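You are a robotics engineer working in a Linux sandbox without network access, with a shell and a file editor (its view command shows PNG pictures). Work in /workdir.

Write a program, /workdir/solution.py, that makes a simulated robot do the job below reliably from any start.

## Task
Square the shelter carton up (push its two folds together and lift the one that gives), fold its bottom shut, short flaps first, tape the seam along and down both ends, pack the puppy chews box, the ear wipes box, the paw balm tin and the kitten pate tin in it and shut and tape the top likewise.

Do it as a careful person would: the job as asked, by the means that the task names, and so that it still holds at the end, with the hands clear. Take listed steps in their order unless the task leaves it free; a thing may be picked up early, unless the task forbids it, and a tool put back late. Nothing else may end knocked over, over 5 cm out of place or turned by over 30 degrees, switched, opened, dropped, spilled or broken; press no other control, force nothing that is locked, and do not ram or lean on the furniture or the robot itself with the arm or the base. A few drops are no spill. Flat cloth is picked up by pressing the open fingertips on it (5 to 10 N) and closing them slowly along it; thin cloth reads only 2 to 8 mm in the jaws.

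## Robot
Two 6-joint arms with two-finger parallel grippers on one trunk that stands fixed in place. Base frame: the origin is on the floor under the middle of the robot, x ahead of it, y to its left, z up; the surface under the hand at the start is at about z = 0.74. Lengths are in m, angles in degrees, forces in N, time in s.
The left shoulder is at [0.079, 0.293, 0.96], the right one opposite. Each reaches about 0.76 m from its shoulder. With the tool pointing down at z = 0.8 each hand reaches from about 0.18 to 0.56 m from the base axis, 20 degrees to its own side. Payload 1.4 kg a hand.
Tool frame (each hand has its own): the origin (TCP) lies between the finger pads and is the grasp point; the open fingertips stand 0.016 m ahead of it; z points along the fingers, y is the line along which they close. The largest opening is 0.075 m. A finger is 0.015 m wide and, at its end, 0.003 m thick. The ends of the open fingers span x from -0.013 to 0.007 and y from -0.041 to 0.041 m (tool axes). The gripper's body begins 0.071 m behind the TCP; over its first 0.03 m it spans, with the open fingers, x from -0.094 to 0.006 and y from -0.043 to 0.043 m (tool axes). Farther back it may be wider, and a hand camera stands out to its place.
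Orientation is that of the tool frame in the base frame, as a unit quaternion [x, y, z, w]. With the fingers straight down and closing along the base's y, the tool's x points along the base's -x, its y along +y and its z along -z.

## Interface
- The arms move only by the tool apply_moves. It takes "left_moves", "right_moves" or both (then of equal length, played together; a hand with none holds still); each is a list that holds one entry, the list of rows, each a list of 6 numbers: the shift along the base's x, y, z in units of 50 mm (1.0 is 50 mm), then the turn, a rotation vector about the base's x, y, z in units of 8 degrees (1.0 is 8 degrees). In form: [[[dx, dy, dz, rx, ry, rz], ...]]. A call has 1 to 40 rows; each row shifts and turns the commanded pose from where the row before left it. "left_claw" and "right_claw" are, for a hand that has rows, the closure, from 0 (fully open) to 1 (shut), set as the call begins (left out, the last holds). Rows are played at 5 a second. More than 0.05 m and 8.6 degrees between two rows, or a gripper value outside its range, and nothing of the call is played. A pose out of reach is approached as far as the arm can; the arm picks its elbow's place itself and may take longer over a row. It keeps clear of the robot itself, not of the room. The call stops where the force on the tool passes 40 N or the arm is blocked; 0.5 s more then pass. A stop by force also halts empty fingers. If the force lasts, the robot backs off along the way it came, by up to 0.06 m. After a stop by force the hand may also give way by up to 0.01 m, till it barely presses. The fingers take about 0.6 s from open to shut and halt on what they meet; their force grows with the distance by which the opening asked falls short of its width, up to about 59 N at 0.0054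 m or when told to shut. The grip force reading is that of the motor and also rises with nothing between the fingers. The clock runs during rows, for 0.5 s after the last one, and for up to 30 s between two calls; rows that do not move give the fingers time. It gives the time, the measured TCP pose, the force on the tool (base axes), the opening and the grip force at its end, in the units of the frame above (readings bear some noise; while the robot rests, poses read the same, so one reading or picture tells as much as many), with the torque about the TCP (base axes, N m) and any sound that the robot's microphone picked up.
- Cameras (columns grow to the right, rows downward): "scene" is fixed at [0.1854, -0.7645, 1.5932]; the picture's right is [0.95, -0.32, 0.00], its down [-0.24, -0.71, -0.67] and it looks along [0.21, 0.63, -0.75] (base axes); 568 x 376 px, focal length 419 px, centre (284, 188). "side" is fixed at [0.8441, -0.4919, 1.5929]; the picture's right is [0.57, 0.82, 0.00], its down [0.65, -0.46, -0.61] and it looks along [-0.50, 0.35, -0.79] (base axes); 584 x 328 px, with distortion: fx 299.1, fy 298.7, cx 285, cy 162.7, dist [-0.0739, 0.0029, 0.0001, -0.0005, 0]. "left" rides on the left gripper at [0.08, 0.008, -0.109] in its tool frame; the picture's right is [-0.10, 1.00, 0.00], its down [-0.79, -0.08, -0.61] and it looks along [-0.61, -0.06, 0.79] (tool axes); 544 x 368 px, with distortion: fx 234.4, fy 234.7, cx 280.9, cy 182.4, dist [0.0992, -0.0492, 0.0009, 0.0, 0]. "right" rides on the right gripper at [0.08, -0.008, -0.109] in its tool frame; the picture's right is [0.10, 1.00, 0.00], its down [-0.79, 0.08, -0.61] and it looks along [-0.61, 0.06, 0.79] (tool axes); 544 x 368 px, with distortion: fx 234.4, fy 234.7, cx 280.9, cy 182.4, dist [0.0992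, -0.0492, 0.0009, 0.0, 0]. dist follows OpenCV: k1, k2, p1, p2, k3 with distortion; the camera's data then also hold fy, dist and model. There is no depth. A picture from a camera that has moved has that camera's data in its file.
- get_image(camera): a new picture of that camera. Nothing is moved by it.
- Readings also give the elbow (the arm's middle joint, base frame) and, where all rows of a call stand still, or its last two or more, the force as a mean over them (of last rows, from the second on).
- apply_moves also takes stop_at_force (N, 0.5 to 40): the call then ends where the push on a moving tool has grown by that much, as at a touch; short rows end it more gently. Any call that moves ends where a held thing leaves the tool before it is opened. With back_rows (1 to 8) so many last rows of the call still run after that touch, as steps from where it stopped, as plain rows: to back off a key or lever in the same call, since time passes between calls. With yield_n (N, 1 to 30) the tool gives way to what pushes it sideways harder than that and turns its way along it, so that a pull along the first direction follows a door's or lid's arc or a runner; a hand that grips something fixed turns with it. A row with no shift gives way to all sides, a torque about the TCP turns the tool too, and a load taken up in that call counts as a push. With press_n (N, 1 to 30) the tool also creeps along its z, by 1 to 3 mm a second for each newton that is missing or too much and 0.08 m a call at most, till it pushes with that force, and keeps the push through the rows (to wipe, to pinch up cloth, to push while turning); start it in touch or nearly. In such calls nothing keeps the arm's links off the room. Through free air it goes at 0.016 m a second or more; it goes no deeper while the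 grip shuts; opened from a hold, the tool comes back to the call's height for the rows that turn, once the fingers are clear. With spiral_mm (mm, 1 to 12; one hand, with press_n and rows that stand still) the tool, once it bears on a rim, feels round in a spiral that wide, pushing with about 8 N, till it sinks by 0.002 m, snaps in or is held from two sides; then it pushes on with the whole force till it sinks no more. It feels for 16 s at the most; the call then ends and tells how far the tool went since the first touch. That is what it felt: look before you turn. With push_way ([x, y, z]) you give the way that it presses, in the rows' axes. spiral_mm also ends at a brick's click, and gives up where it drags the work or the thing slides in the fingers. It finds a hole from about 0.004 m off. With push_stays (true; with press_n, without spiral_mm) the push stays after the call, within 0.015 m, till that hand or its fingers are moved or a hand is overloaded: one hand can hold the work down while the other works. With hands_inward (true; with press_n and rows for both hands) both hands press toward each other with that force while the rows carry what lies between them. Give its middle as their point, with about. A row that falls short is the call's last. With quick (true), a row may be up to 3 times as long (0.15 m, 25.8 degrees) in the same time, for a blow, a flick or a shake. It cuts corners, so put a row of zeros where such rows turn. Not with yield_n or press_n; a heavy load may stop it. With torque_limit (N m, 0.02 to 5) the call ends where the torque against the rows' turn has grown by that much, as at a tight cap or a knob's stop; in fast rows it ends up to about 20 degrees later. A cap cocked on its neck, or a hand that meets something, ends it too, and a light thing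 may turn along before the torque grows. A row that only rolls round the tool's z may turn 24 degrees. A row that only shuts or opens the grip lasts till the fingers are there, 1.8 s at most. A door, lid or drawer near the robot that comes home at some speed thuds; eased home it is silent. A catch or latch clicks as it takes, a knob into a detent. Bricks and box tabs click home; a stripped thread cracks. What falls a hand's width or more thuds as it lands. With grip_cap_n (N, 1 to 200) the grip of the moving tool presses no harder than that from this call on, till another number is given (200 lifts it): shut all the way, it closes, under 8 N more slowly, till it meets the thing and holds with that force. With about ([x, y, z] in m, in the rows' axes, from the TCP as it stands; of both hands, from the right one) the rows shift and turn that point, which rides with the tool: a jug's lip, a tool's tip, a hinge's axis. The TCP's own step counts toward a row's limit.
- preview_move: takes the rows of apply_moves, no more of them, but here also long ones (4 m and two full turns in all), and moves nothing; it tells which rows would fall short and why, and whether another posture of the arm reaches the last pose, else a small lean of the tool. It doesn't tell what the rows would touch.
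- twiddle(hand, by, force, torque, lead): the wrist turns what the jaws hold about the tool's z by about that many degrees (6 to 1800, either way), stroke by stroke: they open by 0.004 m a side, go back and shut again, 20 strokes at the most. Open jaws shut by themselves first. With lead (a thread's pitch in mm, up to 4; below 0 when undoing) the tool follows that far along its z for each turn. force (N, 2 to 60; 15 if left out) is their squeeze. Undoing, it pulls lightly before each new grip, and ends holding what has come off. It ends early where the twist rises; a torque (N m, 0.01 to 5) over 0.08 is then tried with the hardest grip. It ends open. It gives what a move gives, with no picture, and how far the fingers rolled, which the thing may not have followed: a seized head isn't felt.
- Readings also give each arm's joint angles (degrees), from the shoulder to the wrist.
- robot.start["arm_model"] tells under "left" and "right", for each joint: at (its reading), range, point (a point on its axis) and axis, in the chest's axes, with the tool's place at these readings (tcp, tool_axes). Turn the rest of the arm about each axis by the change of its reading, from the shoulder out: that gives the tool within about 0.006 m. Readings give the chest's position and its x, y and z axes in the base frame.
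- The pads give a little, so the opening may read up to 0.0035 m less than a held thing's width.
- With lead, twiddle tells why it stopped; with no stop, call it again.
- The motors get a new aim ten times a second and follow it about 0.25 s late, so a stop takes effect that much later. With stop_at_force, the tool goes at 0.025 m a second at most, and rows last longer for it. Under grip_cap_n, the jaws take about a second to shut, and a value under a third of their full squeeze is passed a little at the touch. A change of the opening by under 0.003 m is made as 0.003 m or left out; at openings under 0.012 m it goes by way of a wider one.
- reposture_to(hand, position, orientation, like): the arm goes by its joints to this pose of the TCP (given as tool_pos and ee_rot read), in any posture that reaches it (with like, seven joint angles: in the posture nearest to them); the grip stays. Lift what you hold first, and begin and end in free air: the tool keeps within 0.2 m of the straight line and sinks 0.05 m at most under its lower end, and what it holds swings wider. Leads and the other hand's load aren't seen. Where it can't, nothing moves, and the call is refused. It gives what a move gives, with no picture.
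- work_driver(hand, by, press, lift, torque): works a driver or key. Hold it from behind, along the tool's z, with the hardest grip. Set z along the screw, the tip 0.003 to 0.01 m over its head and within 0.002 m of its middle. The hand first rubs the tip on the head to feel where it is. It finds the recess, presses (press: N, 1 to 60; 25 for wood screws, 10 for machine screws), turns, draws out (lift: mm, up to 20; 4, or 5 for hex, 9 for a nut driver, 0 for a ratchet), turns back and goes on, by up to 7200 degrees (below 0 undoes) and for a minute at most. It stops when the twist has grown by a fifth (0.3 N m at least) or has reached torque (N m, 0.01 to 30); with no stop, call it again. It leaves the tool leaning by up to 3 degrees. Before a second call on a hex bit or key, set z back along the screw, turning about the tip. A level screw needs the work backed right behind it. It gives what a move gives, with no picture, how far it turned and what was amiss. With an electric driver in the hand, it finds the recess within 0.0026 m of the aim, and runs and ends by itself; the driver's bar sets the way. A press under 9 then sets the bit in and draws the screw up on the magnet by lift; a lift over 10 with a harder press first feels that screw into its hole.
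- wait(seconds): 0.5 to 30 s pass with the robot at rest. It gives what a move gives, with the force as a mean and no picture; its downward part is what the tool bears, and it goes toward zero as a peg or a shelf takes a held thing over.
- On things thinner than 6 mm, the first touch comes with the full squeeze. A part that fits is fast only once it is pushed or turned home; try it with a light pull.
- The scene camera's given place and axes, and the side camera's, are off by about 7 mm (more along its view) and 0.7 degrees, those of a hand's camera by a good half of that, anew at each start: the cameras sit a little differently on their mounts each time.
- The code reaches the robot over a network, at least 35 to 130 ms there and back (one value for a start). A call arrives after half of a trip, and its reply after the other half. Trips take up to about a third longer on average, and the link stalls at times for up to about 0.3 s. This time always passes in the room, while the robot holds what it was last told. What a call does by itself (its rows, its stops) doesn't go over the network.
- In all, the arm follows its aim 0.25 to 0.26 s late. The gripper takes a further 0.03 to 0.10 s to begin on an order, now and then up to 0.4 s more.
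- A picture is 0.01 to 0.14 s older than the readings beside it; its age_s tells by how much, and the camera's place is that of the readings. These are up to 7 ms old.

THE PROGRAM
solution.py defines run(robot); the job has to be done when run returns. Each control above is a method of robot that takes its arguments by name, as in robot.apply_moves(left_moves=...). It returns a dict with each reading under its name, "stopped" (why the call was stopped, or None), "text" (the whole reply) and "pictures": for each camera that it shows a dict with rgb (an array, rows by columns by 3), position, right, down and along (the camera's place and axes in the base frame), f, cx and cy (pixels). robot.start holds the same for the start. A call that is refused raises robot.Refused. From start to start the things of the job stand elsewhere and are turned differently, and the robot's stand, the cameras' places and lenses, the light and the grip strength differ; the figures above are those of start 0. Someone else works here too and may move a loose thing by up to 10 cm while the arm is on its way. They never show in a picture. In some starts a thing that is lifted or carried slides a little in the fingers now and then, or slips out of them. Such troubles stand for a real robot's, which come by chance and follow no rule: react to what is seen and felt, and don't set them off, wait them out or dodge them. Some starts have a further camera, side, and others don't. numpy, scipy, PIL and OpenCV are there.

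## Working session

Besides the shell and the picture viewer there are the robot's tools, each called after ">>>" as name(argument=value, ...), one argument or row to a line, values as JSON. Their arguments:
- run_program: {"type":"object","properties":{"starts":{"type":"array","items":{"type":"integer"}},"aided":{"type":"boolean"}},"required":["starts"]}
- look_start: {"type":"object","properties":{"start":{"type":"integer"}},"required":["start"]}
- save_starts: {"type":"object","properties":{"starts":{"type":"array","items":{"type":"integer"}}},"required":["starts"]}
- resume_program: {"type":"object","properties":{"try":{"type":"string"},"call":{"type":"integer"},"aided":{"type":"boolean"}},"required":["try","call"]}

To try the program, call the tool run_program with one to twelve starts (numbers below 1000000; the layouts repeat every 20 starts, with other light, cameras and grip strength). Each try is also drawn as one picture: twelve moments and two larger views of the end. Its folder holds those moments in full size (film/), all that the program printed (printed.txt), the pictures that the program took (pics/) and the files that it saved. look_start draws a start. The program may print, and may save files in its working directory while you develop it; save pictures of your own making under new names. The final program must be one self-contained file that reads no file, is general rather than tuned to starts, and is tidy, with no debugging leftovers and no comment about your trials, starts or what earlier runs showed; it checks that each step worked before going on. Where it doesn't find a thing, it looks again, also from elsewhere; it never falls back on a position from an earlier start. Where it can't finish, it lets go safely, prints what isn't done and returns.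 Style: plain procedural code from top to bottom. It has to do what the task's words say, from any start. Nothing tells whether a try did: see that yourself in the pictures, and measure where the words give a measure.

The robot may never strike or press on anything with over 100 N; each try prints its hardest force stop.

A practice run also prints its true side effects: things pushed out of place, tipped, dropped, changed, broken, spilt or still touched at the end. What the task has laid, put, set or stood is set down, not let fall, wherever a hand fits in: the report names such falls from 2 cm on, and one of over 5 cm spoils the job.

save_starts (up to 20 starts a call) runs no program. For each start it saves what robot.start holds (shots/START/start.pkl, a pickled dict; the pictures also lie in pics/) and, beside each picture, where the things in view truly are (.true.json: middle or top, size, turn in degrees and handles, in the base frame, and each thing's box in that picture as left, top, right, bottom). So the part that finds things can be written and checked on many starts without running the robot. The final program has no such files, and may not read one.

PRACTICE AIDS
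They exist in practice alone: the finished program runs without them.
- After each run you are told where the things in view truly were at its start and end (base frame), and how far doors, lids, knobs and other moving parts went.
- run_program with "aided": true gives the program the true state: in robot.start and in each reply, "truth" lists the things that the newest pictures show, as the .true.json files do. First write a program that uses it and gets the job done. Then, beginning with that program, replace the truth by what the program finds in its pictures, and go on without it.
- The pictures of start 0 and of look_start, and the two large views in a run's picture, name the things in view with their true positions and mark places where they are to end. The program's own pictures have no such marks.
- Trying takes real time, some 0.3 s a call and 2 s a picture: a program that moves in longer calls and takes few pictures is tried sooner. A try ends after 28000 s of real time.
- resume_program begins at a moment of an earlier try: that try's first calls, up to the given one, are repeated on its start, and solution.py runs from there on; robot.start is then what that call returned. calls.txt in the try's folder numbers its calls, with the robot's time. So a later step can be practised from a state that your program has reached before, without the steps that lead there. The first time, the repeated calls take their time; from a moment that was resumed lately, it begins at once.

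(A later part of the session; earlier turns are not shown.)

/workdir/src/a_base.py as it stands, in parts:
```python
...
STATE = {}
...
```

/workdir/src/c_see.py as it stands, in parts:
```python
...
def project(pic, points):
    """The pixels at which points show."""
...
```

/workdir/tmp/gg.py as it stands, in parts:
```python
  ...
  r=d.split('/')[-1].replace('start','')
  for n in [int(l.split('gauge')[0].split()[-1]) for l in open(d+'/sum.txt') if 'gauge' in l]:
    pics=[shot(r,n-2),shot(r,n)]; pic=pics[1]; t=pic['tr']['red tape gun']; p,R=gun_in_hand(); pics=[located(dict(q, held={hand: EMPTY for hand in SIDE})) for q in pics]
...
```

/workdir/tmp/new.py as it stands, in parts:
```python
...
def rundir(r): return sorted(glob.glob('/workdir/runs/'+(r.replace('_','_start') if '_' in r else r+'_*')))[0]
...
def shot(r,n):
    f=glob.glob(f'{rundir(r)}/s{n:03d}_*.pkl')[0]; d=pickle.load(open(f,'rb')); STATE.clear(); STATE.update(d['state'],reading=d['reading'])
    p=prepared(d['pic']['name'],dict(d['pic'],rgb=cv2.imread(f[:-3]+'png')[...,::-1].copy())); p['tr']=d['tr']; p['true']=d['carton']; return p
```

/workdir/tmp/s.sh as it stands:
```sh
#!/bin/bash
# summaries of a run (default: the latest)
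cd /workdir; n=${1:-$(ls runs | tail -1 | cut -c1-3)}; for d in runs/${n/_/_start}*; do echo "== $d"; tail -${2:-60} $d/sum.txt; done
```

```bash
cd /workdir && cat src/g_goods.py src/k_run.py && cat dev/dbg.py && cat tmp/bare.py tmp/mont.py && ls runs/079_start27 | grep -v '^s[0-9]' 
```

```text
# ---------------------------------------------------------------- handling the goods

# Where each good goes: to the right of the carton's middle, and away from the robot.
SLOTS = {'puppy chews box': (-0.05, 0.037), 'ear wipes box': (0.039, 0.04),
         'paw balm tin': (-0.04, -0.025), 'kitten pate tin': (0.03, -0.02)}
TILTS, LEANS = (0, 10, -10, 20, -20, 30, -30, -42), (0, 8, -8, 15, -15)


def raised(pose, height):
    return pose[0] + height * Z, pose[1]


def drawn_back(pose, distance):
    """The pose moved up between the fingers."""
    closing = pose[1][:, 1]
    return pose[0] + distance * unit(Z - closing[2] * closing), pose[1]


def withdrawn(hand, distance):
    """The hand's pose drawn back by this distance, or by as much of it as the arm can."""
    poses = [drawn_back(tool(hand), share * distance) for share in (1, 0.7, 0.4, 0.2, 0)]
    return next((pose for pose in poses if freedom(hand, pose) > 0), poses[-1])


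def hand_on_good(name, place, yaw, tilt, lean=0):
    """The tool's pose on a good: the fingers close along yaw near its top, tilted about that line and leaning along it."""
    half = GOODS[name][1]
    R = turn(yaw * Z) @ turn(lean * Y) @ turn(tilt * X) @ frame(-Z, Y)
    return place + (half[2] - 0.011 - 0.4 * half[0] * abs(sin(lean))) * Z - FINGER * R[:, 2], R


def grasp_ease(hand, name, pose):
    """How well a hand can come down to this pose round a good, with room for its open fingers."""
    width, others = 2 * GOODS[name][1][0] + 0.018, things_about(name) + carton_boxes()
    score = ease(hand, [pose, drawn_back(pose, 0.05)], width, others)
    return score if score < 0 else min(score, box_gaps(arm_balls(hand, *pose, width), boxes(*others)).min() / 0.008 + 0.5)


def grasps(hand, name, place, R, tilts, leans=(0,)):
    """The ways to take a good that lies at this pose, the best first: score, hand, yaw, tilt and lean of each."""
    yaws = atan(R[1, 0], R[0, 0]) + np.arange(0, 360, 20 if name.endswith('tin') else 180)
    return sorted(((min(grasp_ease(hand, name, hand_on_good(name, place, yaw, tilt, lean)), 2 - abs(tilt - tilts[0]) / 50 - abs(lean) / 25),
                    hand, yaw, tilt, lean) for yaw, tilt, lean in itertools.product(yaws, tilts, leans)), reverse=True)


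def good_balls(name, place, yaw):
    half = GOODS[name][1]
    corners = np.column_stack([block(half - 0.013) * (0.7 if name.endswith('tin') else 1), np.full(8, 0.013)])
    return placed(np.vstack([corners, corners * [1, 0, 1, 1]]), place, turn(yaw * Z))


def pick(name, hand, *style):
    """Takes a good from the table, if a last look shows it still in its place; tells whether the hand has it."""
    place, width = STATE['things'][name][0], 2 * GOODS[name][1][0]
    rest(OTHER[hand])
    travel(hand, drawn_back(hand_on_good(name, place, *style), 0.055), claw=claw_for(width + 0.018))
    if not spot(photograph(hand), name, place, 0.15) or np.linalg.norm(STATE['things'][name][0] - place) > 0.016:
        return False
    place = (place + STATE['things'][name][0]) / 2
    pose = hand_on_good(name, place, *style)
    if move({hand: [drawn_back(pose, 0.03), pose]}, step=0.016) and np.linalg.norm(tool(hand)[0] - pose[0]) < 0.008:
        grip(hand, 1, pause=6, grip_cap_n=12)
        if holds(hand, width) and opening(hand) < width + 0.005 + 0.02 * abs(sin(style[2])):
            take_up(hand, name, width, good_balls(name, place, style[0]))
            move({hand: [drawn_back(pose, 0.045)]}, step=0.016)
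            return True
    grip(hand, claw_for(width + 0.018))
    move({hand: [drawn_back(pose, 0.055)]})
    return False


def free_places(name, near, yaws, zones, within=0.35):
    """Places on the table, the nearest first, each with a yaw at which a good is clear of the other things and of the zones."""
    cells = GRID[::4, ::4][on_work_strip(GRID[::4, ::4], 0.035)]
    shape = boxes(*things_about(name), *carton_boxes(), *STATE['room'][1:], CLUTTER, *zones)
    for cell in sorted(cells[np.linalg.norm(cells - near[:2], axis=1) < within], key=lambda cell: np.linalg.norm(cell - near[:2])):
        place = vec(*cell, TABLE + GOODS[name][1][2])
        yield from ((place, yaw) for yaw in yaws if box_gaps(good_balls(name, place, yaw), shape).min() > 0.015)


def drag_good(name):
    """Drags a good under the shut fingertips to where a hand can take it well; tells whether there was a way to try."""
    (start, R), others = STATE['things'][name], things_about(name) + carton_boxes()
    yaw, shape = atan(R[1, 0], R[0, 0]), boxes(*others, *STATE['room'][1:])

    def way(place, hand, *style):
        axes, pull = hand_on_good(name, place, *style)[1], 2 * unit(place - start) - 5 * Z
        return [touch(hand, point + (GOODS[name][1][2] + up) * Z, axes, force) for point, up, force in
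                ((start, 0.04, 0 * Z), (start, 0.002, 0 * Z), (start, 0, -5 * Z), (place, 0, pull), (place, 0.002, 0 * Z), (place, 0.04, 0 * Z))]

    for place, _ in free_places(name, start, [yaw], (), 0.12):
        passed = np.vstack([good_balls(name, point, yaw) for point in np.linspace(start, place, 5)[1:]])
        if (np.linalg.norm(place - start) > 0.025 and box_gaps(passed, shape).min() > 0.003
                and any(grasps(hand, name, place, R, TILTS)[0][0] > 1 for hand in SIDE)):
            score, hand, *style = max((min(ease(style[0], way(place, *style), things=others), 2 - abs(style[2]) / 40), *style)
                                      for style in itertools.product(SIDE, range(0, 360, 30), TILTS))
            if score > 0.3:
                rest(OTHER[hand])
                travel(hand, way(place, hand, *style)[0], claw=1)
                move({hand: way(place, hand, *style)[1:]}, step=0.01)
                STATE['things'][name] = place, R
                look_at(name)
                return True
    return False


def shift_good(name, near, zones=(), suits=lambda place, R: True):
    """Tries once to put a good at a free place near a point, one that suits; tells whether there was a way to try."""
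    options = sorted(grasp for hand in SIDE for grasp in grasps(hand, name, *STATE['things'][name], TILTS, LEANS))
    options = {(hand, tilt): (score, hand, yaw, tilt, lean) for score, hand, yaw, tilt, lean in options if score > 0.2}
    if not options:
        return drag_good(name)
    plans = ((grasp, place, yaw) for grasp in sorted(options.values(), reverse=True)
             for place, yaw in free_places(name, near, grasp[2] + vec(*sorted(range(-150, 181, 30), key=abs)), zones)
             if grasp_ease(grasp[1], name, hand_on_good(name, place, yaw, *grasp[3:])) >= 0.9 and suits(place, turn(yaw * Z)))
    plan = next(plans, None)
    if plan is None:
        return False
    (_, hand, *style), place, yaw = plan
    if not pick(name, hand, *style):
        look_at(name)
        return True
    pose = hand_on_good(name, place, yaw, *style[1:])
    travel(hand, raised(pose, 0.045))
    move({hand: [raised(pose, 0.002)]}, step=0.015)
    release(0.01)
    STATE['things'][name] = place, turn(yaw * Z)
    move({hand: [drawn_back(pose, 0.06)]})
    return True


def way_in(name):
    """The score, tilt and poses with which the right hand can best lower a good to its slot between the upright flaps.

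    It comes in upright over the seam and leans out to the slot on the way down."""
    carton, half, (right, away) = STATE['carton'], GOODS[name][1], SLOTS[name]
    along, across = seam_axes(carton)
    place = carton['middle'] + right * along + (CARD + half[2] + 0.009 - HALF_HEIGHT) * Z
    walls, ways = boxes(*carton_boxes()), []
    skews = (0, -8, 8, -16, 16) if name.endswith('tin') else (0, -6, 6)
    for side, skew, tilt, lean in itertools.product((0, 180), skews, range(-18, 25, 6), range(-20, 21, 5)):
        way = [hand_on_good(name, place + share * away * across + height * Z, heading(carton) + side + skew, tilt, share * lean - (1 - share) * 8 * cos(side))
               for height, share in ((0.18, 0), (0.1, 0.5), (0.04, 1), (0, 1))]
        score = ease('right', way[::3], 0.06)
        if score > 0:
            balls = np.vstack([arm_balls('right', *pose, 2 * half[0] + 0.004) for pose in way[1:]])
            score = min(score, 0.5 + box_gaps(balls, walls).min() / 0.02)
        ways.append((score, tilt, way))
    return max(ways, key=lambda way: way[0])


def in_carton(name):
    """Whether a good shows on the carton's floor, from where the right hand is or from two other places."""
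    carton, (colour, half) = STATE['carton'], GOODS[name]
    inside = (np.abs((GRID - carton['middle'][:2]) @ np.array(seam_axes(carton))[:, :2].T) < (HALF_LENGTH, HALF_WIDTH)).all(2)
    others = (look_from('right', carton['middle'], around(carton['middle'], bearing, 75, 0.36)) for bearing in (-90, 180))
    return any(top_view(pics, 2 * (CARD + half[2]), colour)[0][inside].sum() * CELL ** 2 > 0.0005
               for pics in itertools.chain([photograph('right')], others))


def bring_within_reach(name, tilts, need):
    """Moves a good to where the right hand can take it, or else moves another good out of the way of that."""
    handy = STATE['bench'] + [-0.065, 0.21, 0]
    if not shift_good(name, handy, suits=lambda p, R: grasps('right', name, p, R, tilts)[0][0] > need + 0.5):
        zones = [(handy, np.eye(3), (0.07, 0.11, 0.1)), (STATE['things'][name][0], np.eye(3), (0.09, 0.09, 0.1))]
        gaps = {other: box_gaps(np.r_[p, 0.04][None], boxes(*zones)).min() for other, (p, _) in STATE['things'].items() if other not in (name, GUN)}
        any(shift_good(other, STATE['things'][other][0], zones) for other in sorted(gaps, key=gaps.get) if gaps[other] < 0)


def pack(name):
    """Puts a good into the carton with the right hand; if need be it is first brought within that hand's reach.

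    The longer that takes, the more awkward a hold will do."""
    if name not in STATE['things']:
        return
    look_at(name)
    for tries in range(14):
        score, tilt, way = way_in(name)
        if score < 0.1:
            raise NoPosture('the hand does not fit into the carton')
        tilts = tilt - math.copysign(6, tilt) * vec(0, 1, -1, 2, -2, 3, -3, 4)[:4 + max(0, tries - 2)]
        need = np.interp(tries, (2, 8), (0.7, 0.1))
        score, *grasp = grasps('right', name, *STATE['things'][name], tilts, LEANS[:1 + tries // 3 * 2])[0]
        if score < need:
            bring_within_reach(name, tilts, need)
            continue
        check_carton(0.007)
        if pick(name, *grasp):
            travel('right', way[0])
            move({'right': way[1:-1]}, step=0.02)
            move({'right': way[-1:]}, step=0.01)
            release(0.008)
            move({'right': way[-2::-1]})
            return
        look_at(name)
    raise Failed(f'the {name} could not be packed')


# ---------------------------------------------------------------- the job

def begin(robot):
    start = robot.start
    STATE.update(robot=robot, reading=start, things={}, load=None, held={hand: EMPTY for hand in SIDE},
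                 aim={hand: read_pose(hand, start) for hand in SIDE}, doubt={hand: 0 for hand in SIDE},
                 arms={hand: dict(offsets=np.zeros(6), shift=np.zeros(3)) for hand in SIDE},
                 mounts={name: np.zeros(6) for name in start['pictures']})


def job():
    """The steps of the job, each with its name."""
    def shut(end):
        return [(f'fold the short {end} flaps', fold_short_flaps), (f'fold the long {end} flaps', fold_long_flaps),
                ('turn the seam toward the gun', lambda: stand_at(*STATE['taping stand'])), (f'tape the {end}', tape_seam)]

    return [('find the things', survey), ('lay the tape gun ready', park_gun), ('choose a place to work', choose_bench),
            ('make room', make_room), ('square the carton up', square_up), ('stand the carton bottom up', tip_over),
            *shut('bottom'), ('lay the carton on its side', tip_over), ('stand the carton upright', tip_over),
            *[(f'pack the {name}', functools.partial(pack, name)) for name in GOODS],
            *shut('top'), ('put the tape gun back', put_gun_back)]


def recover_load():
    """Finds what has slipped out of a hand; a good that has landed in the carton stays there."""
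    hand, name = STATE['load']['hand'], STATE['load']['name']
    below = vec(*tool(hand)[0][:2], TABLE + 0.02)
    release(0.008)
    move({each: [withdrawn(each, np.clip(TABLE + 0.21 - tool(each)[0][2], 0, 0.16 if each == hand else 0.06))] for each in SIDE})
    STATE['things'][name] = below, np.eye(3)
    distance = np.linalg.norm((below - STATE['carton']['middle'])[:2])
    if distance < 0.25:
        look_at_carton()
    if distance < 0.13 and name in GOODS and upper_end(STATE['carton']) == 'top' and in_carton(name):
        del STATE['things'][name]
    else:
        look_at(name)


def put_back():
    """Puts what a hand holds back where it was taken from."""
    if STATE['load']:
        hand, name, pose = (STATE['load'][key] for key in ('hand', 'name', 'origin'))
        with contextlib.suppress(Slipped):
            travel(hand, raised(pose, 0.07))
            move({hand: [pose]}, step=0.015)
        STATE['things'][name] = STATE['load']['place']
        release(0.02)
        move({hand: [withdrawn(hand, 0.07)]})


def attempt(step):
    """Does a step, and takes it up again if something slips or is moved meanwhile."""
    for _ in range(5):
        try:
            return step()
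        except Slipped:
            recover_load()
        except Displaced:
            put_back()
            STATE['false alarm'] = shift_between(STATE['carton'], look_at_carton()) < 0.005
    return step()


def let_go(hand):
    """Frees a hand and takes it out of the way."""
    put_back()
    move({hand: [withdrawn(hand, 0.04)]})
    rest(hand)


def run(robot):
    begin(robot)
    steps = job()
    try:
        while steps:
            attempt(steps[0][1])
            steps.pop(0)
    except (Failed, robot.Refused) as trouble:
        print(f'Stopped: {trouble}. Not done: ' + ', '.join(name for name, _ in steps) + '.')
        for hand in SIDE:
            with contextlib.suppress(Failed, robot.Refused):
                let_go(hand)


# ================================================================ DEBUG LAYER (dev builds only)
import pickle, base64, sys, time, traceback
np.set_printoptions(precision=4, suppress=True, linewidth=200)
fm = lambda v: ','.join(f'{x:.0f}' if abs(x) > 0.5 else '0' for x in np.ravel(v))
DBG = dict(n=0, tr={}, now={})
def log(*a, f='log.txt'):
    with open(f, 'a') as o: print(*a, file=o)
def note(*a):
    log(*a, f='sum.txt'); log('##', *a)
def short(t): return t['name'].replace('shelter carton ', '')
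def true_carton(tr):
    th = [tr[n]['now'] if n != 'back wall' else 180 - tr[n]['now'] for n in ('left wall', 'right wall', 'back wall') if n in tr]
    if not th: return None
    names = ['front', 'back', 'left', 'right']
    c = dict(middle=0 * Z, axes=np.eye(3), shear=th[0], **{e: np.array([(tr.get(f'{w} {e} flap') or DBG['tr'].get(f'{w} {e} flap') or {'now': 0})['now'] for w in names], float) for e in ('bottom', 'top')})
    mids = panels(c)[0]; A = []; B = []
    for i, w in enumerate(names):
        for j, n in enumerate(('shelter carton' if w == 'front' else w + ' wall', w + ' bottom flap', w + ' top flap')):
            if n in tr: A.append(mids[3 * i + j]); B.append(tr[n]['centre'])
    if len(A) < 3: return None
    A = np.array(A); B = np.array(B)
    if np.linalg.svd(A - A.mean(0))[1][1] < 0.03: return None
    R = Rotation.align_vectors(B - B.mean(0), A - A.mean(0))[0].as_matrix()
    return dict(c, middle=B.mean(0) - R @ A.mean(0), axes=R)
def show_carton(c):
    R = c['axes']; f = np.cross(Z, R[:, 0])
    return f"C {fm(c['middle'] * 1000)} y{heading(c):.0f} p{atan(R[2, 1], R[:, 1] @ f):.0f} r{np.degrees(np.arcsin(R[2, 0])):.0f} s{c['shear']:.0f} b{fm(c['bottom'])} t{fm(c['top'])}"
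def caller():
    names = [f.name for f in traceback.extract_stack()[:-2] if f.name not in ('move', 'together', 'g', 'grip', 'roll', 'play', '<genexpr>')]
    return names[-1]
def caller2(): return [f.name for f in traceback.extract_stack()[:-3] if f.name not in ('move', 'together', 'g', 'grip', 'roll', '<listcomp>', 'play', '<genexpr>')][-1]
pick0 = pick
def pick(name, *a):
    DBG.update(name=name, picking=1); r = pick0(name, *a); DBG['picking'] = 0
    (log if r else note)(f"   {DBG['n']} pick {name.split()[1]} {a[0]} {fm(a[1:])} {r}"); return r
class Proxy:
    def __init__(s, r): s.r = r; s.start = r.start; s.Refused = r.Refused; s.keep(r.start)
    def keep(s, r):
        DBG['now'] = {short(t): t for t in r.get('truth') or []}
        for n in (*GOODS, 'red tape gun'):
            if n in DBG['now'] and 'arms' in STATE and 'left_tool_pos' in r:
                q = np.array(DBG['now'][n]['centre']); hs = [STATE['load']['hand']] if STATE.get('load') and n.endswith(STATE['load']['name']) else []
                if hs:
                    p, R = true_pose(hs[0], joints_for(hs[0], *read_pose(hs[0], r))); q = R.T @ (q - p)
                was = DBG.setdefault('rel', {}).get(n)
                if not was or was[0] != hs or DBG.get('picking'): DBG['rel'][n] = hs, q
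                elif np.linalg.norm(q - was[1]) > 0.011: (log if (caller2() == 'release' and np.linalg.norm(q - was[1]) < 0.022) or ('gun' in n and hs and np.linalg.norm(q - was[1]) < 0.016) or (not hs and n in GOODS and n not in STATE['things']) else note)(f"   *{DBG['n']} {caller2()} {n.split()[-2]} {'slid' if hs else 'moved'} {fm((q - was[1]) * 1000)}"); DBG['rel'][n] = hs, q
        DBG['tr'].update(DBG['now']); c = true_carton(DBG['now']); o = DBG.get('carton')
        if c and o and caller2() in ('travel', 'pack', 'release', 'photograph', 'take_gun', 'lay_gun', 'pick') and (np.linalg.norm(c['middle'] - o['middle']) > 0.006 or abs(heading(c) - heading(o)) > 3): note(f"   *{DBG['n']} {caller2()} carton moved {fm((c['middle'] - o['middle']) * 1000)} y{heading(c) - heading(o):.0f}")
        if c: DBG['carton'] = c
        return c
    def apply_moves(s, **k):
        r = s.r.apply_moves(**k); DBG['n'] += 1; c = s.keep(r); o = f"{DBG['n']} {caller()}"
        for h in SIDE:
            if h + '_moves' in k:
                p, R = true_pose(h, joints_for(h, *read_pose(h, r)))
                o += f" |{h[0]} {fm((p + FINGER * R[:, 2]) * 1000)} F{fm(r[h + '_contact_force'])}" + (f" w{r[h + '_gripper_width'] * 1000:.0f}" if h + '_claw' in k else '')
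        if c and show_carton(c) != DBG.get('said'): DBG['said'] = show_carton(c); o += ' | ' + DBG['said']
        log(o)
        odd = {a: b for a, b in r.items() if b and a not in ('text', 'clock', 'truth', 'pictures') and not a.startswith(('left_', 'right_', 'chest', 'left joints', 'right joints', 'stops so far', 'stopped in'))}
        if odd:
            text = ' '.join(f'{a}: {b}'[:70] for a, b in odd.items())
            (log if list(odd) == ['heard'] and set(text[7:].split(', ')) <= {'rip', 'snap'} else note)(f"   !{DBG['n']} {caller()} {text}")
        with open('trace.pkl', 'ab') as f: pickle.dump(dict(n=DBG['n'], k=k, r={a: b for a, b in r.items() if a not in ('pictures', 'text')}), f)
        return r
    def get_image(s, **k):
        r = s.r.get_image(**k); DBG['n'] += 1; s.keep(r); return r
def spy(name, show):
    f = globals()[name]
    def g(*a, **k):
        r = f(*a, **k); t = show(r, *a)
        if t: note(f"   {DBG['n']} {t}")
        return r
    globals()[name] = g
recover0 = recover_load
def recover_load(): note(f"   {DBG['n']} SLIPPED {STATE['load']['name']}"); recover0()
check0 = check_carton
def check_carton(*a):
    try: check0(*a); DBG.pop('share', 0)
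    except Displaced: note(f"   {DBG['n']} DISPLACED {DBG.pop('share', 0):.2f}"); raise
def plain_state(): return {k: v for k, v in STATE.items() if k not in ('robot', 'reading', 'last look')}
def keep_pic(pic, *a):
    pickle.dump(dict(pic={k: v for k, v in pic.items() if k not in ('rgb', 'warm', 'light', 'green')}, state=plain_state(), tr=DBG['tr'], carton=DBG.get('carton'),
                     reading={a: b for a, b in STATE['reading'].items() if a not in ('pictures', 'text', 'truth')}), open(f"s{DBG['n']:03d}_{pic['name']}.pkl", 'wb'))
    cv2.imwrite(f"s{DBG['n']:03d}_{pic['name']}.png", pic['rgb'][..., ::-1])
def keep_state(*a):
    with open('states.pkl', 'ab') as f: pickle.dump((DBG['n'], None, plain_state()), f)
def say_spot(r, pics, name, near, within):
    if within == 0.14 and not r: return
    t = DBG['tr'].get('red tape gun' if name == GUN else name)
    if not r: return f'spot {name} FAILED'
    p, R = STATE['things'][name]
    if not t: return f'spot {name.split()[1]} {r:.2f} {fm(p[:2] * 1000)}'
    e = (p - t['centre'])[:2] * 1000; a = 0 if name.endswith('tin') else wrap(atan(R[1, 0], R[0, 0]) - t['yaw'], 90)
    text = f"spot {name.split()[1]} {r:.2f} err {fm(e)} a{a:.0f}"
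    if r < 0.6 or np.abs(e).max() > 9 or abs(a) > 5: return text
    log('##', text)
def say_carton(c, *a):
    t = DBG.get('carton'); end = upper_end(c)
    if not t: return f"look {DBG.get('share', 0):.2f} " + show_carton(c)
    sh = DBG.pop('share', 0); text = f"look {sh:.2f} err {fm((c['middle'] - t['middle']) * 1000)} y{heading(c) - heading(t):.0f} s{c['shear'] - t['shear']:.0f} f{fm(c[end] - t[end])} TRUE {show_carton(t)}"
    if not a and not sh: return text.split(' y')[0]
    if sh < 0.6 or np.abs(c['middle'] - t['middle']).max() > 0.008 or abs(heading(c) - heading(t)) > 3 or abs(c['shear'] - t['shear']) > 4: return text
    log('##', text)
spy('prepared', keep_pic); spy('move', keep_state); spy('spot', say_spot); spy('look_at_carton', say_carton)
spy('bare_spots', lambda r, *a: r and f'bare {r}'); spy('in_carton', lambda r, n: not r and 'not seen in carton')
spy('fit_carton', lambda r, *a: DBG.update(share=max(r[1], DBG.get('share', 0))))
spy('calibrate', lambda r, *a: f'calibrated {r:.2f} ' + say_carton(STATE['carton']))
def gun_off(p, R, t):
    """true minus believed: along the gun at its middle; sideways at handle, middle, roller"""
    c, h = R.T @ (t['centre'] - p), R.T @ (t['handles'][0] - p)
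    return vec(c[0], c[1], h[2], c[2], c[2] + (c[2] - h[2]) * 0.1415 / (c[0] - h[0])) * 1000
gauge0 = gauge_gun
def gauge_gun():
    was = gun_in_hand(); gauge0(); t = DBG['tr']['red tape gun']; note(f"   {DBG['n']} gauge {fm(gun_off(*was, t))} -> {fm(gun_off(*gun_in_hand(), t))}")
def say_roller(e, right, up):
    t, c = DBG['now'].get('red tape gun'), DBG.get('carton'); p, R = gun_in_hand()
    if t and c and 'handles' in t:
        o = gun_off(p, R, t); q = p + R @ (ROLLER + o[[0, 1, 4]] / 1000)
        log(f"##    roller {fm(vec(right, up) * 1000)} err {fm(e * 1000)} true {fm(np.array([*seam_axes(c), Z]) @ (q - seam_point(c, right, 0, up)) * 1000)} trim {fm(STATE['trim'] * 1000)} felt {fm(STATE['felt'] * 1000)}")
spy('roller_error', say_roller)
FIRST, LAST, RESUME, EXTRA = 0, 99, None, None
def run(robot):
    robot = Proxy(robot)
    if RESUME:
        options = pickle.loads(base64.b64decode(RESUME))
        _, DBG['n'], state = min(options, key=lambda o: abs(o[0] - robot.start['clock'])); STATE.update(state, robot=robot, reading=robot.start); STATE.setdefault('doubt', dict(left=0, right=0)); STATE.setdefault('load', dict(hand='right', name=GUN, width=0.022, origin=state['taken at']) if len(state['held']['right']) > 8 else None); STATE['room'][:2] = furniture(STATE['edge'], STATE['room'][0][1])
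    else: begin(robot)
    try:
        for k, (name, f) in list(enumerate(job()))[FIRST:LAST + 1]:
            with open('states.pkl', 'ab') as o: pickle.dump((DBG['n'], k, plain_state()), o)
            log(f"## {k} {name} @{DBG['n']} t{STATE['reading']['clock']:.0f}"); print(f"[{k}@{DBG['n']}]", end='', file=open('sum.txt', 'a')); attempt(f)
        with open('states.pkl', 'ab') as o: pickle.dump((DBG['n'], LAST + 1, plain_state()), o)
        if EXTRA: EXTRA()
        note(f"END @{DBG['n']} t{STATE['reading']['clock']:.0f}")
    except Exception as e:
        note(f"FAIL @{DBG['n']} {e!r} " + '<'.join(x.name + ':' + str(x.lineno) for x in traceback.extract_tb(e.__traceback__)[-1:0:-1] if x.name != 'g'))
exec(open('/workdir/tmp/new.py').read())
r,n=sys.argv[1].split(':'); ns=sorted(k for k in (int(os.path.basename(f)[1:4]) for f in glob.glob(rundir(r)+'/s???_*.png')) if k<=int(n))[-4:]
pics=[shot(r,k) for k in ns]; c=STATE['carton']; ims=[]
for pic in pics:
    if pic['name'] in SIDE: u,v=project(pic,c['middle']).astype(int); ims.append(cv2.copyMakeBorder(pic['rgb'][...,::-1],300,300,300,300,0)[v+170:v+430,u+160:u+440])
cv2.imwrite('/workdir/tmp/m.png',np.hstack(ims))
import sys, cv2, numpy as np, os
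out=sys.argv[1]; cols=int(sys.argv[2]); s=float(sys.argv[3]); ims=[]
for f in sys.argv[4:]:
    im=cv2.imread(f); im=cv2.resize(im,None,fx=s,fy=s,interpolation=cv2.INTER_CUBIC if s>1 else cv2.INTER_AREA)
    cv2.putText(im,os.path.basename(f)[:-4],(4,16),0,0.55,(0,255,255),1); ims.append(im)
H=max(i.shape[0] for i in ims); W=max(i.shape[1] for i in ims)
ims=[cv2.copyMakeBorder(i,0,H-i.shape[0],0,W-i.shape[1],0) for i in ims]
while len(ims)%cols: ims.append(ims[0]*0)
cv2.imwrite(out,np.vstack([np.hstack(ims[i:i+cols]) for i in range(0,len(ims),cols)]))
calls.txt
film
film.png
log.txt
pics
printed.txt
solution.py
states.pkl
sum.txt
trace.pkl
```

```bash
cd /workdir && cat src/j_tape.py && sh tmp/s.sh 079 | cut -c1-220 | head -150
```

```text
# ---------------------------------------------------------------- taping

END = HALF_LENGTH + CARD
TAIL = 0.052
LEADER = np.array([(x, y, z) for x, y in ((0.103, -0.007), (0.131, -0.049)) for z in (0.008, 0.024)])
LEAN = 54
BEYOND = 0.0045  # The roller runs this much nearer to the robot than the readings tell.
READY = END + ROLLER_RADIUS + 0.03, -0.02, -5


def seam_point(carton, right, away, up):
    """A point given from the middle of the shut flaps' outer face."""
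    along, across = seam_axes(carton)
    return carton['middle'] + right * along + away * across + (HALF_HEIGHT + CARD / 2 + up) * Z


def gun_at(carton, right, up, lean):
    """The gun's pose with its roller at a point of the seam and its handle leaning to the left.

    Low on the left wall it also cants away from the robot, which keeps the wrist off the trunk."""
    along = seam_axes(carton)[0]
    ahead, back = sin(lean) * along - cos(lean) * Z, cos(lean) * along + sin(lean) * Z
    point = seam_point(carton, right, BEYOND, up)
    cant = np.interp(point[2] - TABLE, (0.055, 0.1), (8, 0)) * (right < 0)
    R = turn(-cant * along) @ np.column_stack([ahead, back, np.cross(ahead, back)])
    return point - R @ ROLLER, R


def rolling(carton, right, up, lean, leftward=0, down=0):
    return carrying_gun(*gun_at(carton, right, up, lean), -leftward * seam_axes(carton)[0] - down * Z)


def roller_error(right, up):
    """By how much the roller is to the right of a point of the seam, beyond it and above it."""
    p, R = gun_in_hand()
    return np.array([*seam_axes(STATE['carton']), Z]) @ (p + R @ ROLLER - seam_point(STATE['carton'], right, BEYOND, up))


def roll(steps, steadying=None, corrections=2):
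    """Takes the roller through steps, making up what the soft arm leaves over in the directions in which the roller is free.

    Where the roller first presses on a face, it feels where that face is. The left hand may push against it meanwhile.
    Tells whether the roller got through; if it is caught or goes astray, it is lifted off."""
    carton, felt, trim = STATE['carton'], STATE['felt'], STATE['trim']
    for right, up, lean, leftward, down in steps:
        pressed = np.array([leftward != 0, False, down > 1])
        for left_over in range(corrections, -1, -1):
            aimed = dict(carton, middle=carton['middle'] + (felt + trim) @ [*seam_axes(carton), Z])
            ways = {'right': [rolling(aimed, right, up, lean, leftward, down)]}
            move(ways | {'left': [steadying(0.6 * leftward)]} if steadying else ways, step=0.006)
            error = roller_error(right, up) - felt
            if np.abs(error).max() > 0.03:
                lift_gun(0.1)
                return False
            if not left_over or np.abs(error[~pressed]).max() < 0.0045:
                break
            trim[~pressed] = np.clip(trim - 0.8 * np.clip(error, -0.012, 0.012), -0.02, 0.02)[~pressed]
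        first = pressed & (felt == 0)
        felt[first] = np.clip(error - 0.0025 * X, -0.008, (0.008, 0, 0.014))[first]
    return True


def gauge_gun():
    """Measures with the left camera, from both sides of the seam, how the gun sits in the fingers.

    The free edge of the tape that runs to the roller tells most about that, so it counts several times."""
    p, R = gun_in_hand()
    pics = [look_from('left', p, around(p, atan(-R[1, 1], -R[0, 1]) + aside, 25, 0.28), claw=0)[0] for aside in (-25, 25)]
    pics = [located(dict(pic, held={hand: EMPTY for hand in SIDE})) for pic in pics]
    for count in (0, 4):
        pose, agree, _ = fit_parts(pics, coloured_parts(GUN) + count * [('amber', LEADER)], p, R, vec(0.006, 0.004, 0.015, 0.1, 3, 1))
        if agree > 60:
            p, R = pose
    place, axes = tool('right')
    STATE['gun grasp'] = R.T @ (place - p), R.T @ axes


def holding(carton, up, force=0, rightward=0):
    """The left hand with a finger on each long flap, near their left ends."""
    along = seam_axes(carton)[0]
    return touch('left', seam_point(carton, -0.085, 0, up), frame(-Z + tan(35) * along, -along), rightward * along - force * Z)


def hold_flaps():
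    carton = STATE['carton']
    travel('left', holding(carton, 0.082), claw=0)
    move({'left': [holding(carton, 0.047), holding(carton, 0.03, 6)]}, step=0.01)
    for up, force, claw in ((0.017, 11, 0.25), (0.005, 13, 0.5), (0.0, 13, 0.6)):
        move({'left': [holding(carton, up, force)]}, step=0.005, claw=claw, grip_cap_n=200)
    STATE['carton'] = with_flaps(carton, 90.0, 90.0)


def last_edge():
    """The roller's steps to the left edge, round it without a load, and down the left wall."""
    r, lean = ROLLER_RADIUS, LEAN
    return [(-0.07, r, lean - 20, 0, 7), (0.008 - END, r, lean - 12, 0, 7), (0.004 - END, r + 0.003, lean - 10, 0, 0),
            (-END - r - 0.008, r + 0.002, lean - 4, 0, 0), (-END - r - 0.008, -0.011, lean, 0, 0),
            (-END - r, -0.011, lean, -7, 0.5), (-END - r, -TAIL, lean, -7, 0.5)]


def bracing(carton, style, up, force=0, rightward=0):
    """The shut left hand on the far flap, where it steadies the carton while the gun passes."""
    right, away, bearing, tilt, spin = style
    lean = turn(bearing * Z) @ seam_axes(carton)[0]
    return touch('left', seam_point(carton, right, away, up), frame(tan(tilt) * lean - Z, -lean) @ turn(spin * Z),
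                 rightward * seam_axes(carton)[0] - force * Z)


def brace_style(carton):
    """The score and style of the best way to steady the carton; the robot keeps a wide gap between its arms."""
    guns = np.vstack([placed(GUN_BALLS, *gun_at(carton, *step[:3])) for step in last_edge()])
    arms = np.vstack([aimed_arm('right', rolling(carton, *step), HANDLE_WIDTH) for step in last_edge()])
    walls = carton_boxes(carton)

    def score(style):
        pose = bracing(carton, style, 0.002)
        reach = min(ease('left', [pose, raised(pose, 0.03)], things=walls), freedom('left', bracing(carton, style, 0.002, 14)))
        if reach < 0:
            return reach - 9
        apart = ball_gap(aimed_arm('left', bracing(carton, style, 0.002, 14)), arms)
        return min(reach, ball_gap(arm_balls('left', *pose, 0.0), guns) / 0.022, (apart - 0.048) / 0.015, 3.5 + np.dot(style, (5, -10, 0, -0.025, 0)))

    styles = itertools.product((-0.06, -0.03, 0.0), (0.048, 0.059), range(-78, 1, 10), (45, 52, 59, 66, 72), range(-90, 31, 20))
    return max((score(style), style) for style in styles)


def taping_ease(carton):
    """How well both hands can tape a carton that stands like this, clear of the boards behind it."""
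    STATE['gun grasp'] = hand_on_gun(0 * Z, np.eye(3), 1)
    score = min(*(freedom('right', rolling(carton, *step), HANDLE_WIDTH) for step in [READY] + last_edge()),
                0.5 + box_gaps(placed(GUN_BALLS, *gun_at(carton, *READY)), boxes(*STATE['room'][1:])).min() / 0.02)
    return min(score, brace_style(carton)[0] / 1.1) if score > 0 else score


def tape_right_half():
    """Tapes up the right wall and on to the middle of the seam, while the left hand holds the flaps shut."""
    hold_flaps()
    carton, r = STATE['carton'], ROLLER_RADIUS
    STATE.update(felt=np.zeros(3), trim=np.zeros(3))
    through = roll([(END + r + 0.012, -TAIL, -5, 0, 0), (END + r, -TAIL, -5, 7, 0), (END + r, -0.01, -5, 7, 0), (END + r + 0.003, -0.008, -5, 0, 0),
                    (END + r, r + 0.01, -5, 0, 0), (END - 0.01, r + 0.012, -5, 0, 0), (END - 0.01, r, -5, 0, 7), (0.05, r, 0, 0, 7), (0.0, r, 5, 0, 7)],
                   functools.partial(holding, carton, 0, 13))
    p, R = tool('left')
    move({'left': [(p + 0.003 * Z, R), (p + 0.02 * Z, R)]}, step=0.005)
    move({'left': [(p + 0.06 * Z - 0.08 * seam_axes(carton)[0], R)]})
    rest('left')
    return through


def tape_left_half():
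    """Tapes the rest of the seam and down the left wall, while the left hand steadies the carton."""
    carton, beside = STATE['carton'], -END - ROLLER_RADIUS
    STATE['felt'][0] = 0
    if not roll(last_edge()[:1]):
        return
    brace = functools.partial(bracing, carton, brace_style(carton)[1])
    travel('left', brace(0.03), claw=1)
    move({'left': [brace(0.002), brace(0.002, 14)]}, step=0.008)
    steadying = functools.partial(brace, 0.002, 14)
    through = roll(last_edge()[1:3], steadying, corrections=0) and roll(last_edge()[3:] + [(beside - 0.012, -TAIL, LEAN, 0, 0)], steadying)
    move({'left': [brace(0.002), brace(0.04)]}, step=0.01)
    rest('left')
    if through:
        move({'right': [rolling(carton, beside - 0.03, 0.06, LEAN), rolling(carton, -END, 0.09, 20)]}, step=0.025)


def lay_tape():
    take_gun(1)
    lift_gun(0.06)
    travel('right', rolling(STATE['carton'], *READY))
    check_carton()
    gauge_gun()
    if tape_right_half():
        tape_left_half()
    travel('right', carrying_gun(*raised(STATE['gun park'], 0.07)))
    lay_gun(*STATE['gun park'])


def bare_spots(carton):
    """How many points of the seam, and of the end walls below it, look like the card beside them."""
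    along, wall = seam_axes(carton)[0], seam_point(carton, END, 0, -0.03)
    eyes = [eye for eye in around(wall, heading(carton) - 105, 40, 0.24) if unit(eye - wall) @ along > 0.42]
    pics, count = STATE['last look'] + look_from('right', wall, eyes, claw=0), 0
    spots = [(right, 0, Z) for right in np.linspace(-0.095, 0.095, 15)]
    spots += [(side * END, -down, side * along) for side in (1, -1) for down in (0.012, 0.022, 0.032, 0.042)]
    for right, up, normal in spots:
        points = np.array([seam_point(carton, right, away, up) for away in (-0.012, 0.012, -0.045, 0.045)])
        contrasts = [abs(sample(pic[channel], project(pic, points)).ravel() @ [0.5, 0.5, -0.5, -0.5]) for pic in pics for channel in ('warm', 'light')
                     if unit(pic['eye'][0] - points[0]) @ normal > 0.3 and visible(pic, points).all()]
        count += max(contrasts, default=1) < 0.075
    return count


def tape_seam():
    for _ in range(3):
        stand_at(*STATE['taping stand'])
        lay_tape()
        carton = look_at_carton(STATE['carton'], with_flaps(STATE['carton'], long=50.0))
        shut = carton[upper_end(carton)][:2].min() > 75
        if shut and bare_spots(carton) < 2:
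            return
    if not shut:
        raise Failed('the tape does not hold the flaps')
    print(f'The tape holds the {upper_end(carton)} shut, but part of the seam still looks bare.')
== runs/079_start27
[0@0]   39 calibrated 0.74 look 0.00 err -1,-4,0
[1@45][2@55][3@55][4@55][5@107]   134 look 0.50 err 3,-4,0 y-1 s1 f1,4,1,-1 TRUE C 481,-171,866 y3 p-90 r-0 s87 b0,0,0,0 t1,0,0,0
[6@134][7@145][8@157][9@177]   190 gauge 1,-7,-3,-9,-17 -> 3,-8,3,4,4
[10@239]   *240 travel chews moved -39,-32,0
   262 look 0.55 err 2,-5,0 y-1 s0 f2,4,1,1 TRUE C 517,-171,818 y0 p-180 r0 s87 b90,90,90,90 t1,1,0,0
[11@262][12@284]   290 spot chews 0.37 err 0,3 a-0
   292 spot balm 0.91 err 11,2 a0
   295 spot chews 0.51 err 0,-1 a1
[13@304]   *326 pack wipes slid 1,1,-12
[14@328]   333 spot balm 0.83 err 9,0 a0
   *337 travel balm slid 7,10,3
[15@352]   357 spot pate 0.43 err 7,-1 a0
   *361 travel pate slid -14,-9,3
   368 pick pate right 480,-12,0 False
[16@381][17@396][18@408][19@428]   441 gauge -5,-6,-5,-13,-25 -> 2,-7,7,7,6
[20@489]END @499 t1098
== runs/079_start29
[0@0]   39 calibrated 0.75 look 0.00 err -4,-3,0
[1@45][2@55][3@55][4@55][5@96][6@118][7@129][8@141][9@161]   174 gauge 1,-3,0,-9,-24 -> 3,-4,2,0,-4
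[10@220][11@243][12@265]   281 spot chews 0.45 err -1,0 a0
[13@289]   294 pick wipes left 81,-20,0 False
   *299 drag_good wipes moved -11,-49,0
   *319 pack carton moved -2,-11,0 y3
[14@322]   326 DISPLACED 0.81
[15@355][16@379][17@394][18@406][19@426]   439 gauge 1,-1,3,0,-5 -> 3,2,1,-1,-4
[20@486]END @496 t1070
== runs/079_start30
[0@0]   39 calibrated 0.79 look 0.00 err -3,0,0
[1@45][2@55][3@55][4@55][5@95][6@117][7@128][8@140][9@160]   173 gauge -3,0,2,-1,-6 -> -1,4,1,0,-1
[10@220][11@243][12@265]   271 spot chews 0.58 err -3,5 a1
   281 spot chews 0.52 err -3,1 a0
[13@289]   *310 pack carton moved -2,-10,0 y2
[14@313]   326 DISPLACED 0.87
[15@345]   !362 pick stopped: stopped in row 3 (right hand): the held thing left the tool; 
   362 SLIPPED kitten pate tin
[16@389][17@406][18@419][19@439]   452 gauge -3,0,0,-2,-5 -> -1,6,0,0,0
[20@499]END @509 t1072
== runs/079_start32
[0@0]   39 calibrated 0.77 look 0.00 err 0,-2,0
[1@45][2@55][3@55][4@65][5@117][6@139][7@150][8@162][9@182]   195 gauge -2,-2,0,-3,-7 -> -1,4,4,3,2
[10@241][11@264][12@286]   292 spot chews 0.55 err 1,0 a0
[13@301][14@325][15@349][16@371][17@386][18@398][19@418]   431 gauge 4,-4,-1,-1,-3 -> 0,0,1,1,2
[20@477]END @487 t1038
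== runs/079_start46
[0@0]   39 calibrated 0.76 look 0.00 err -1,-3,0
[1@45][2@55][3@55][4@65]   75 DISPLACED 0.76
[5@118]   121 DISPLACED 0.62
[6@147][7@158][8@170][9@190]   203 gauge 5,-5,6,4,2 -> 3,-1,6,5,4
[10@251]   275 DISPLACED 0.57
[11@301]   304 DISPLACED 0.44
   330 look 0.59 err -1,-2,2 y0 s-0 f-1,2,5,1 TRUE C 344,-165,792 y-3 p90 r-0 s88 b90,90,90,90 t1,1,0,0
[12@330]   343 DISPLACED 0.63
   *358 pack carton moved -1,10,0 y-2
[13@361]   366 spot wipes 0.57 err -3,3 a0
   374 DISPLACED 0.65
   383 DISPLACED 0.61
[14@401]   406 spot balm 0.70 err -12,1 a0
   406 pick balm left 100,30,0 False
   *407 travel balm moved 36,-21,0
   409 DISPLACED 0.57
[15@428]   432 DISPLACED 0.48
[16@451]   456 DISPLACED 0.64
   461 look 0.60 err 1,0,2 y0 s0 f1,1,8,-2 TRUE C 341,-155,792 y-5 p90 r-0 s88 b90,90,90,90 t1,0,-1,-1
[17@473][18@485][19@505]   518 gauge 7,-4,6,4,2 -> 2,0,4,4,4
[20@566]END @576 t1238
== runs/079_start47
[0@0]   39 calibrated 0.73 look 0.00 err -1,5,0
   39 spot gun 0.98 err 2,9 a1
   45 spot wipes 0.67 err -4,9 a0
   45 spot balm 0.82 err -4,9 a0
   45 spot pate 0.93 err 0,9 a0
[1@45][2@55][3@55]   58 spot chews 0.77 err 9,9 a-1
   58 pick chews left 66,0,0 False
   61 spot balm 0.91 err 4,11 a0
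   61 spot chews 0.89 err 2,10 a-0
   64 spot pate 0.58 err 12,11 a0
   *77 travel chews slid -8,18,0
[4@80][5@132]   159 look 0.59 err 1,6,0 y-0 s1 f0,1,2,0 TRUE C 476,-178,866 y3 p-90 r0 s87 b0,0,0,0 t1,0,0,0
[6@159][7@170][8@182][9@202]   215 gauge -2,0,-6,-7,-8 -> 4,-2,11,11,11
[10@263][11@286][12@308]   313 spot chews 0.65 err -5,9 a0
   *317 travel chews slid -11,3,-1
   324 spot chews 0.44 err 1,8 a1
   *328 travel chews slid -21,1,63
   !328 travel stopped: stopped in row 5 (right hand): the held thing left the tool; 
   328 SLIPPED puppy chews box
   340 spot balm 0.91 err 3,15 a0
   340 spot pate 0.87 err 3,13 a0
   340 spot chews 0.89 err -1,11 a2
   349 spot chews 0.48 err 1,8 a0
   *353 travel chews slid -8,-10,-7
[13@358]   362 spot pate 0.85 err -6,11 a0
   364 spot wipes 0.80 err -1,10 a0
[14@384]   388 spot balm 0.77 err 7,10 a0
   390 spot balm 0.71 err 10,11 a0
   *394 travel balm slid 9,12,3
   401 spot balm 0.88 err 3,11 a0
[15@409]   412 spot pate 0.79 err 11,10 a0
   414 spot pate 0.67 err 9,9 a0
   *418 travel pate slid 15,-8,0
   *429 travel pate slid 148,-43,238
   !429 travel stopped: stopped in row 8 (right hand): the held thing left the tool;  heard: thud
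   429 SLIPPED kitten pate tin
   441 spot pate 0.80 err 3,10 a0
   452 spot pate 0.84 err 12,8 a0
   452 pick pate right 140,-18,0 False
   456 spot pate 0.63 err -1,9 a0
   *463 shift_good pate slid 7,-9,-1
   *475 pack pate slid -5,10,-3
[16@478][17@494][18@506][19@526]   539 gauge -1,1,1,-5,-14 -> 3,2,10,10,9
[20@586]END @596 t1299
== runs/079_start48
[0@0]   39 calibrated 0.79 look 0.00 err -1,-3,0
[1@45][2@55][3@55][4@65][5@104][6@126][7@137][8@149][9@169]   182 gauge -1,-3,2,1,0 -> 1,-2,6,4,1
[10@228][11@271][12@293]   *299 drag_good chews moved 43,41,0
[13@322]   *343 pack carton moved -2,-15,0 y3
[14@346]   350 DISPLACED 0.75
[15@370]   380 SLIPPED kitten pate tin
[16@399][17@414][18@426][19@446]   459 gauge -4,-3,0,-2,-3 -> 0,0,4,3,2
[20@505]END @515 t1108
== runs/079_start57
[0@0]   39 calibrated 0.77 look 0.00 err -2,1,0
[1@45][2@55][3@55][4@55][5@96]   118 look 0.57 err 0,1,0 y0 s1 f0,3,2,7 TRUE C 406,-170,866 y1 p-90 r-0 s89 b0,0,0,0 t1,0,0,0
[6@118][7@129][8@141][9@161]   174 gauge 4,2,5,4,4 -> 2,2,5,5,5
[10@220][11@263][12@285][13@310]   *331 pack carton moved -2,-10,0 y2
[14@334]   343 pick balm left 320,10,-8 False
   357 DISPLACED 0.65
[15@376][16@400][17@415][18@427][19@447]   460 gauge 0,2,1,1,1 -> 3,2,4,3,2
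[20@508]END @518 t1121
```

```bash
cd /workdir && cat > tmp/tp.py <<'E'
"""tp.py RUN...: hand-camera views of the tape after each taping step"""
exec(open('/workdir/tmp/new.py').read())
import re
rows=[]
for r in sys.argv[1:]:
    s=open(rundir(r)+'/sum.txt').read(); at=dict((int(a),int(b)) for a,b in re.findall(r'\[(\d+)@(\d+)\]',s))
    alln=sorted(int(os.path.basename(f)[1:4]) for f in glob.glob(rundir(r)+'/s???_*.png') if f.endswith(('left.png','right.png')))
    ims=[]
    for st in (10,20):
        ns=[k for k in alln if k<=at.get(st,0)][-3:]
        pics=[shot(r,k) for k in ns]
        for pic in pics:
            c=STATE['carton']; u,v=project(pic,c['middle']).astype(int); ims.append(cv2.copyMakeBorder(pic['rgb'][...,::-1],300,300,300,300,0)[v+185:v+415,u+175:u+425].copy())
    while len(ims)<6: ims.append(np.zeros((230,250,3),np.uint8))
    cv2.putText(ims[0],r,(4,16),0,0.55,(0,255,255),1); rows.append(np.hstack(ims))
cv2.imwrite('/workdir/tmp/m.png',np.vstack(rows))
E
python3 tmp/tp.py 079_27 079_47 079_46 079_29
```

```text
(no output)
```

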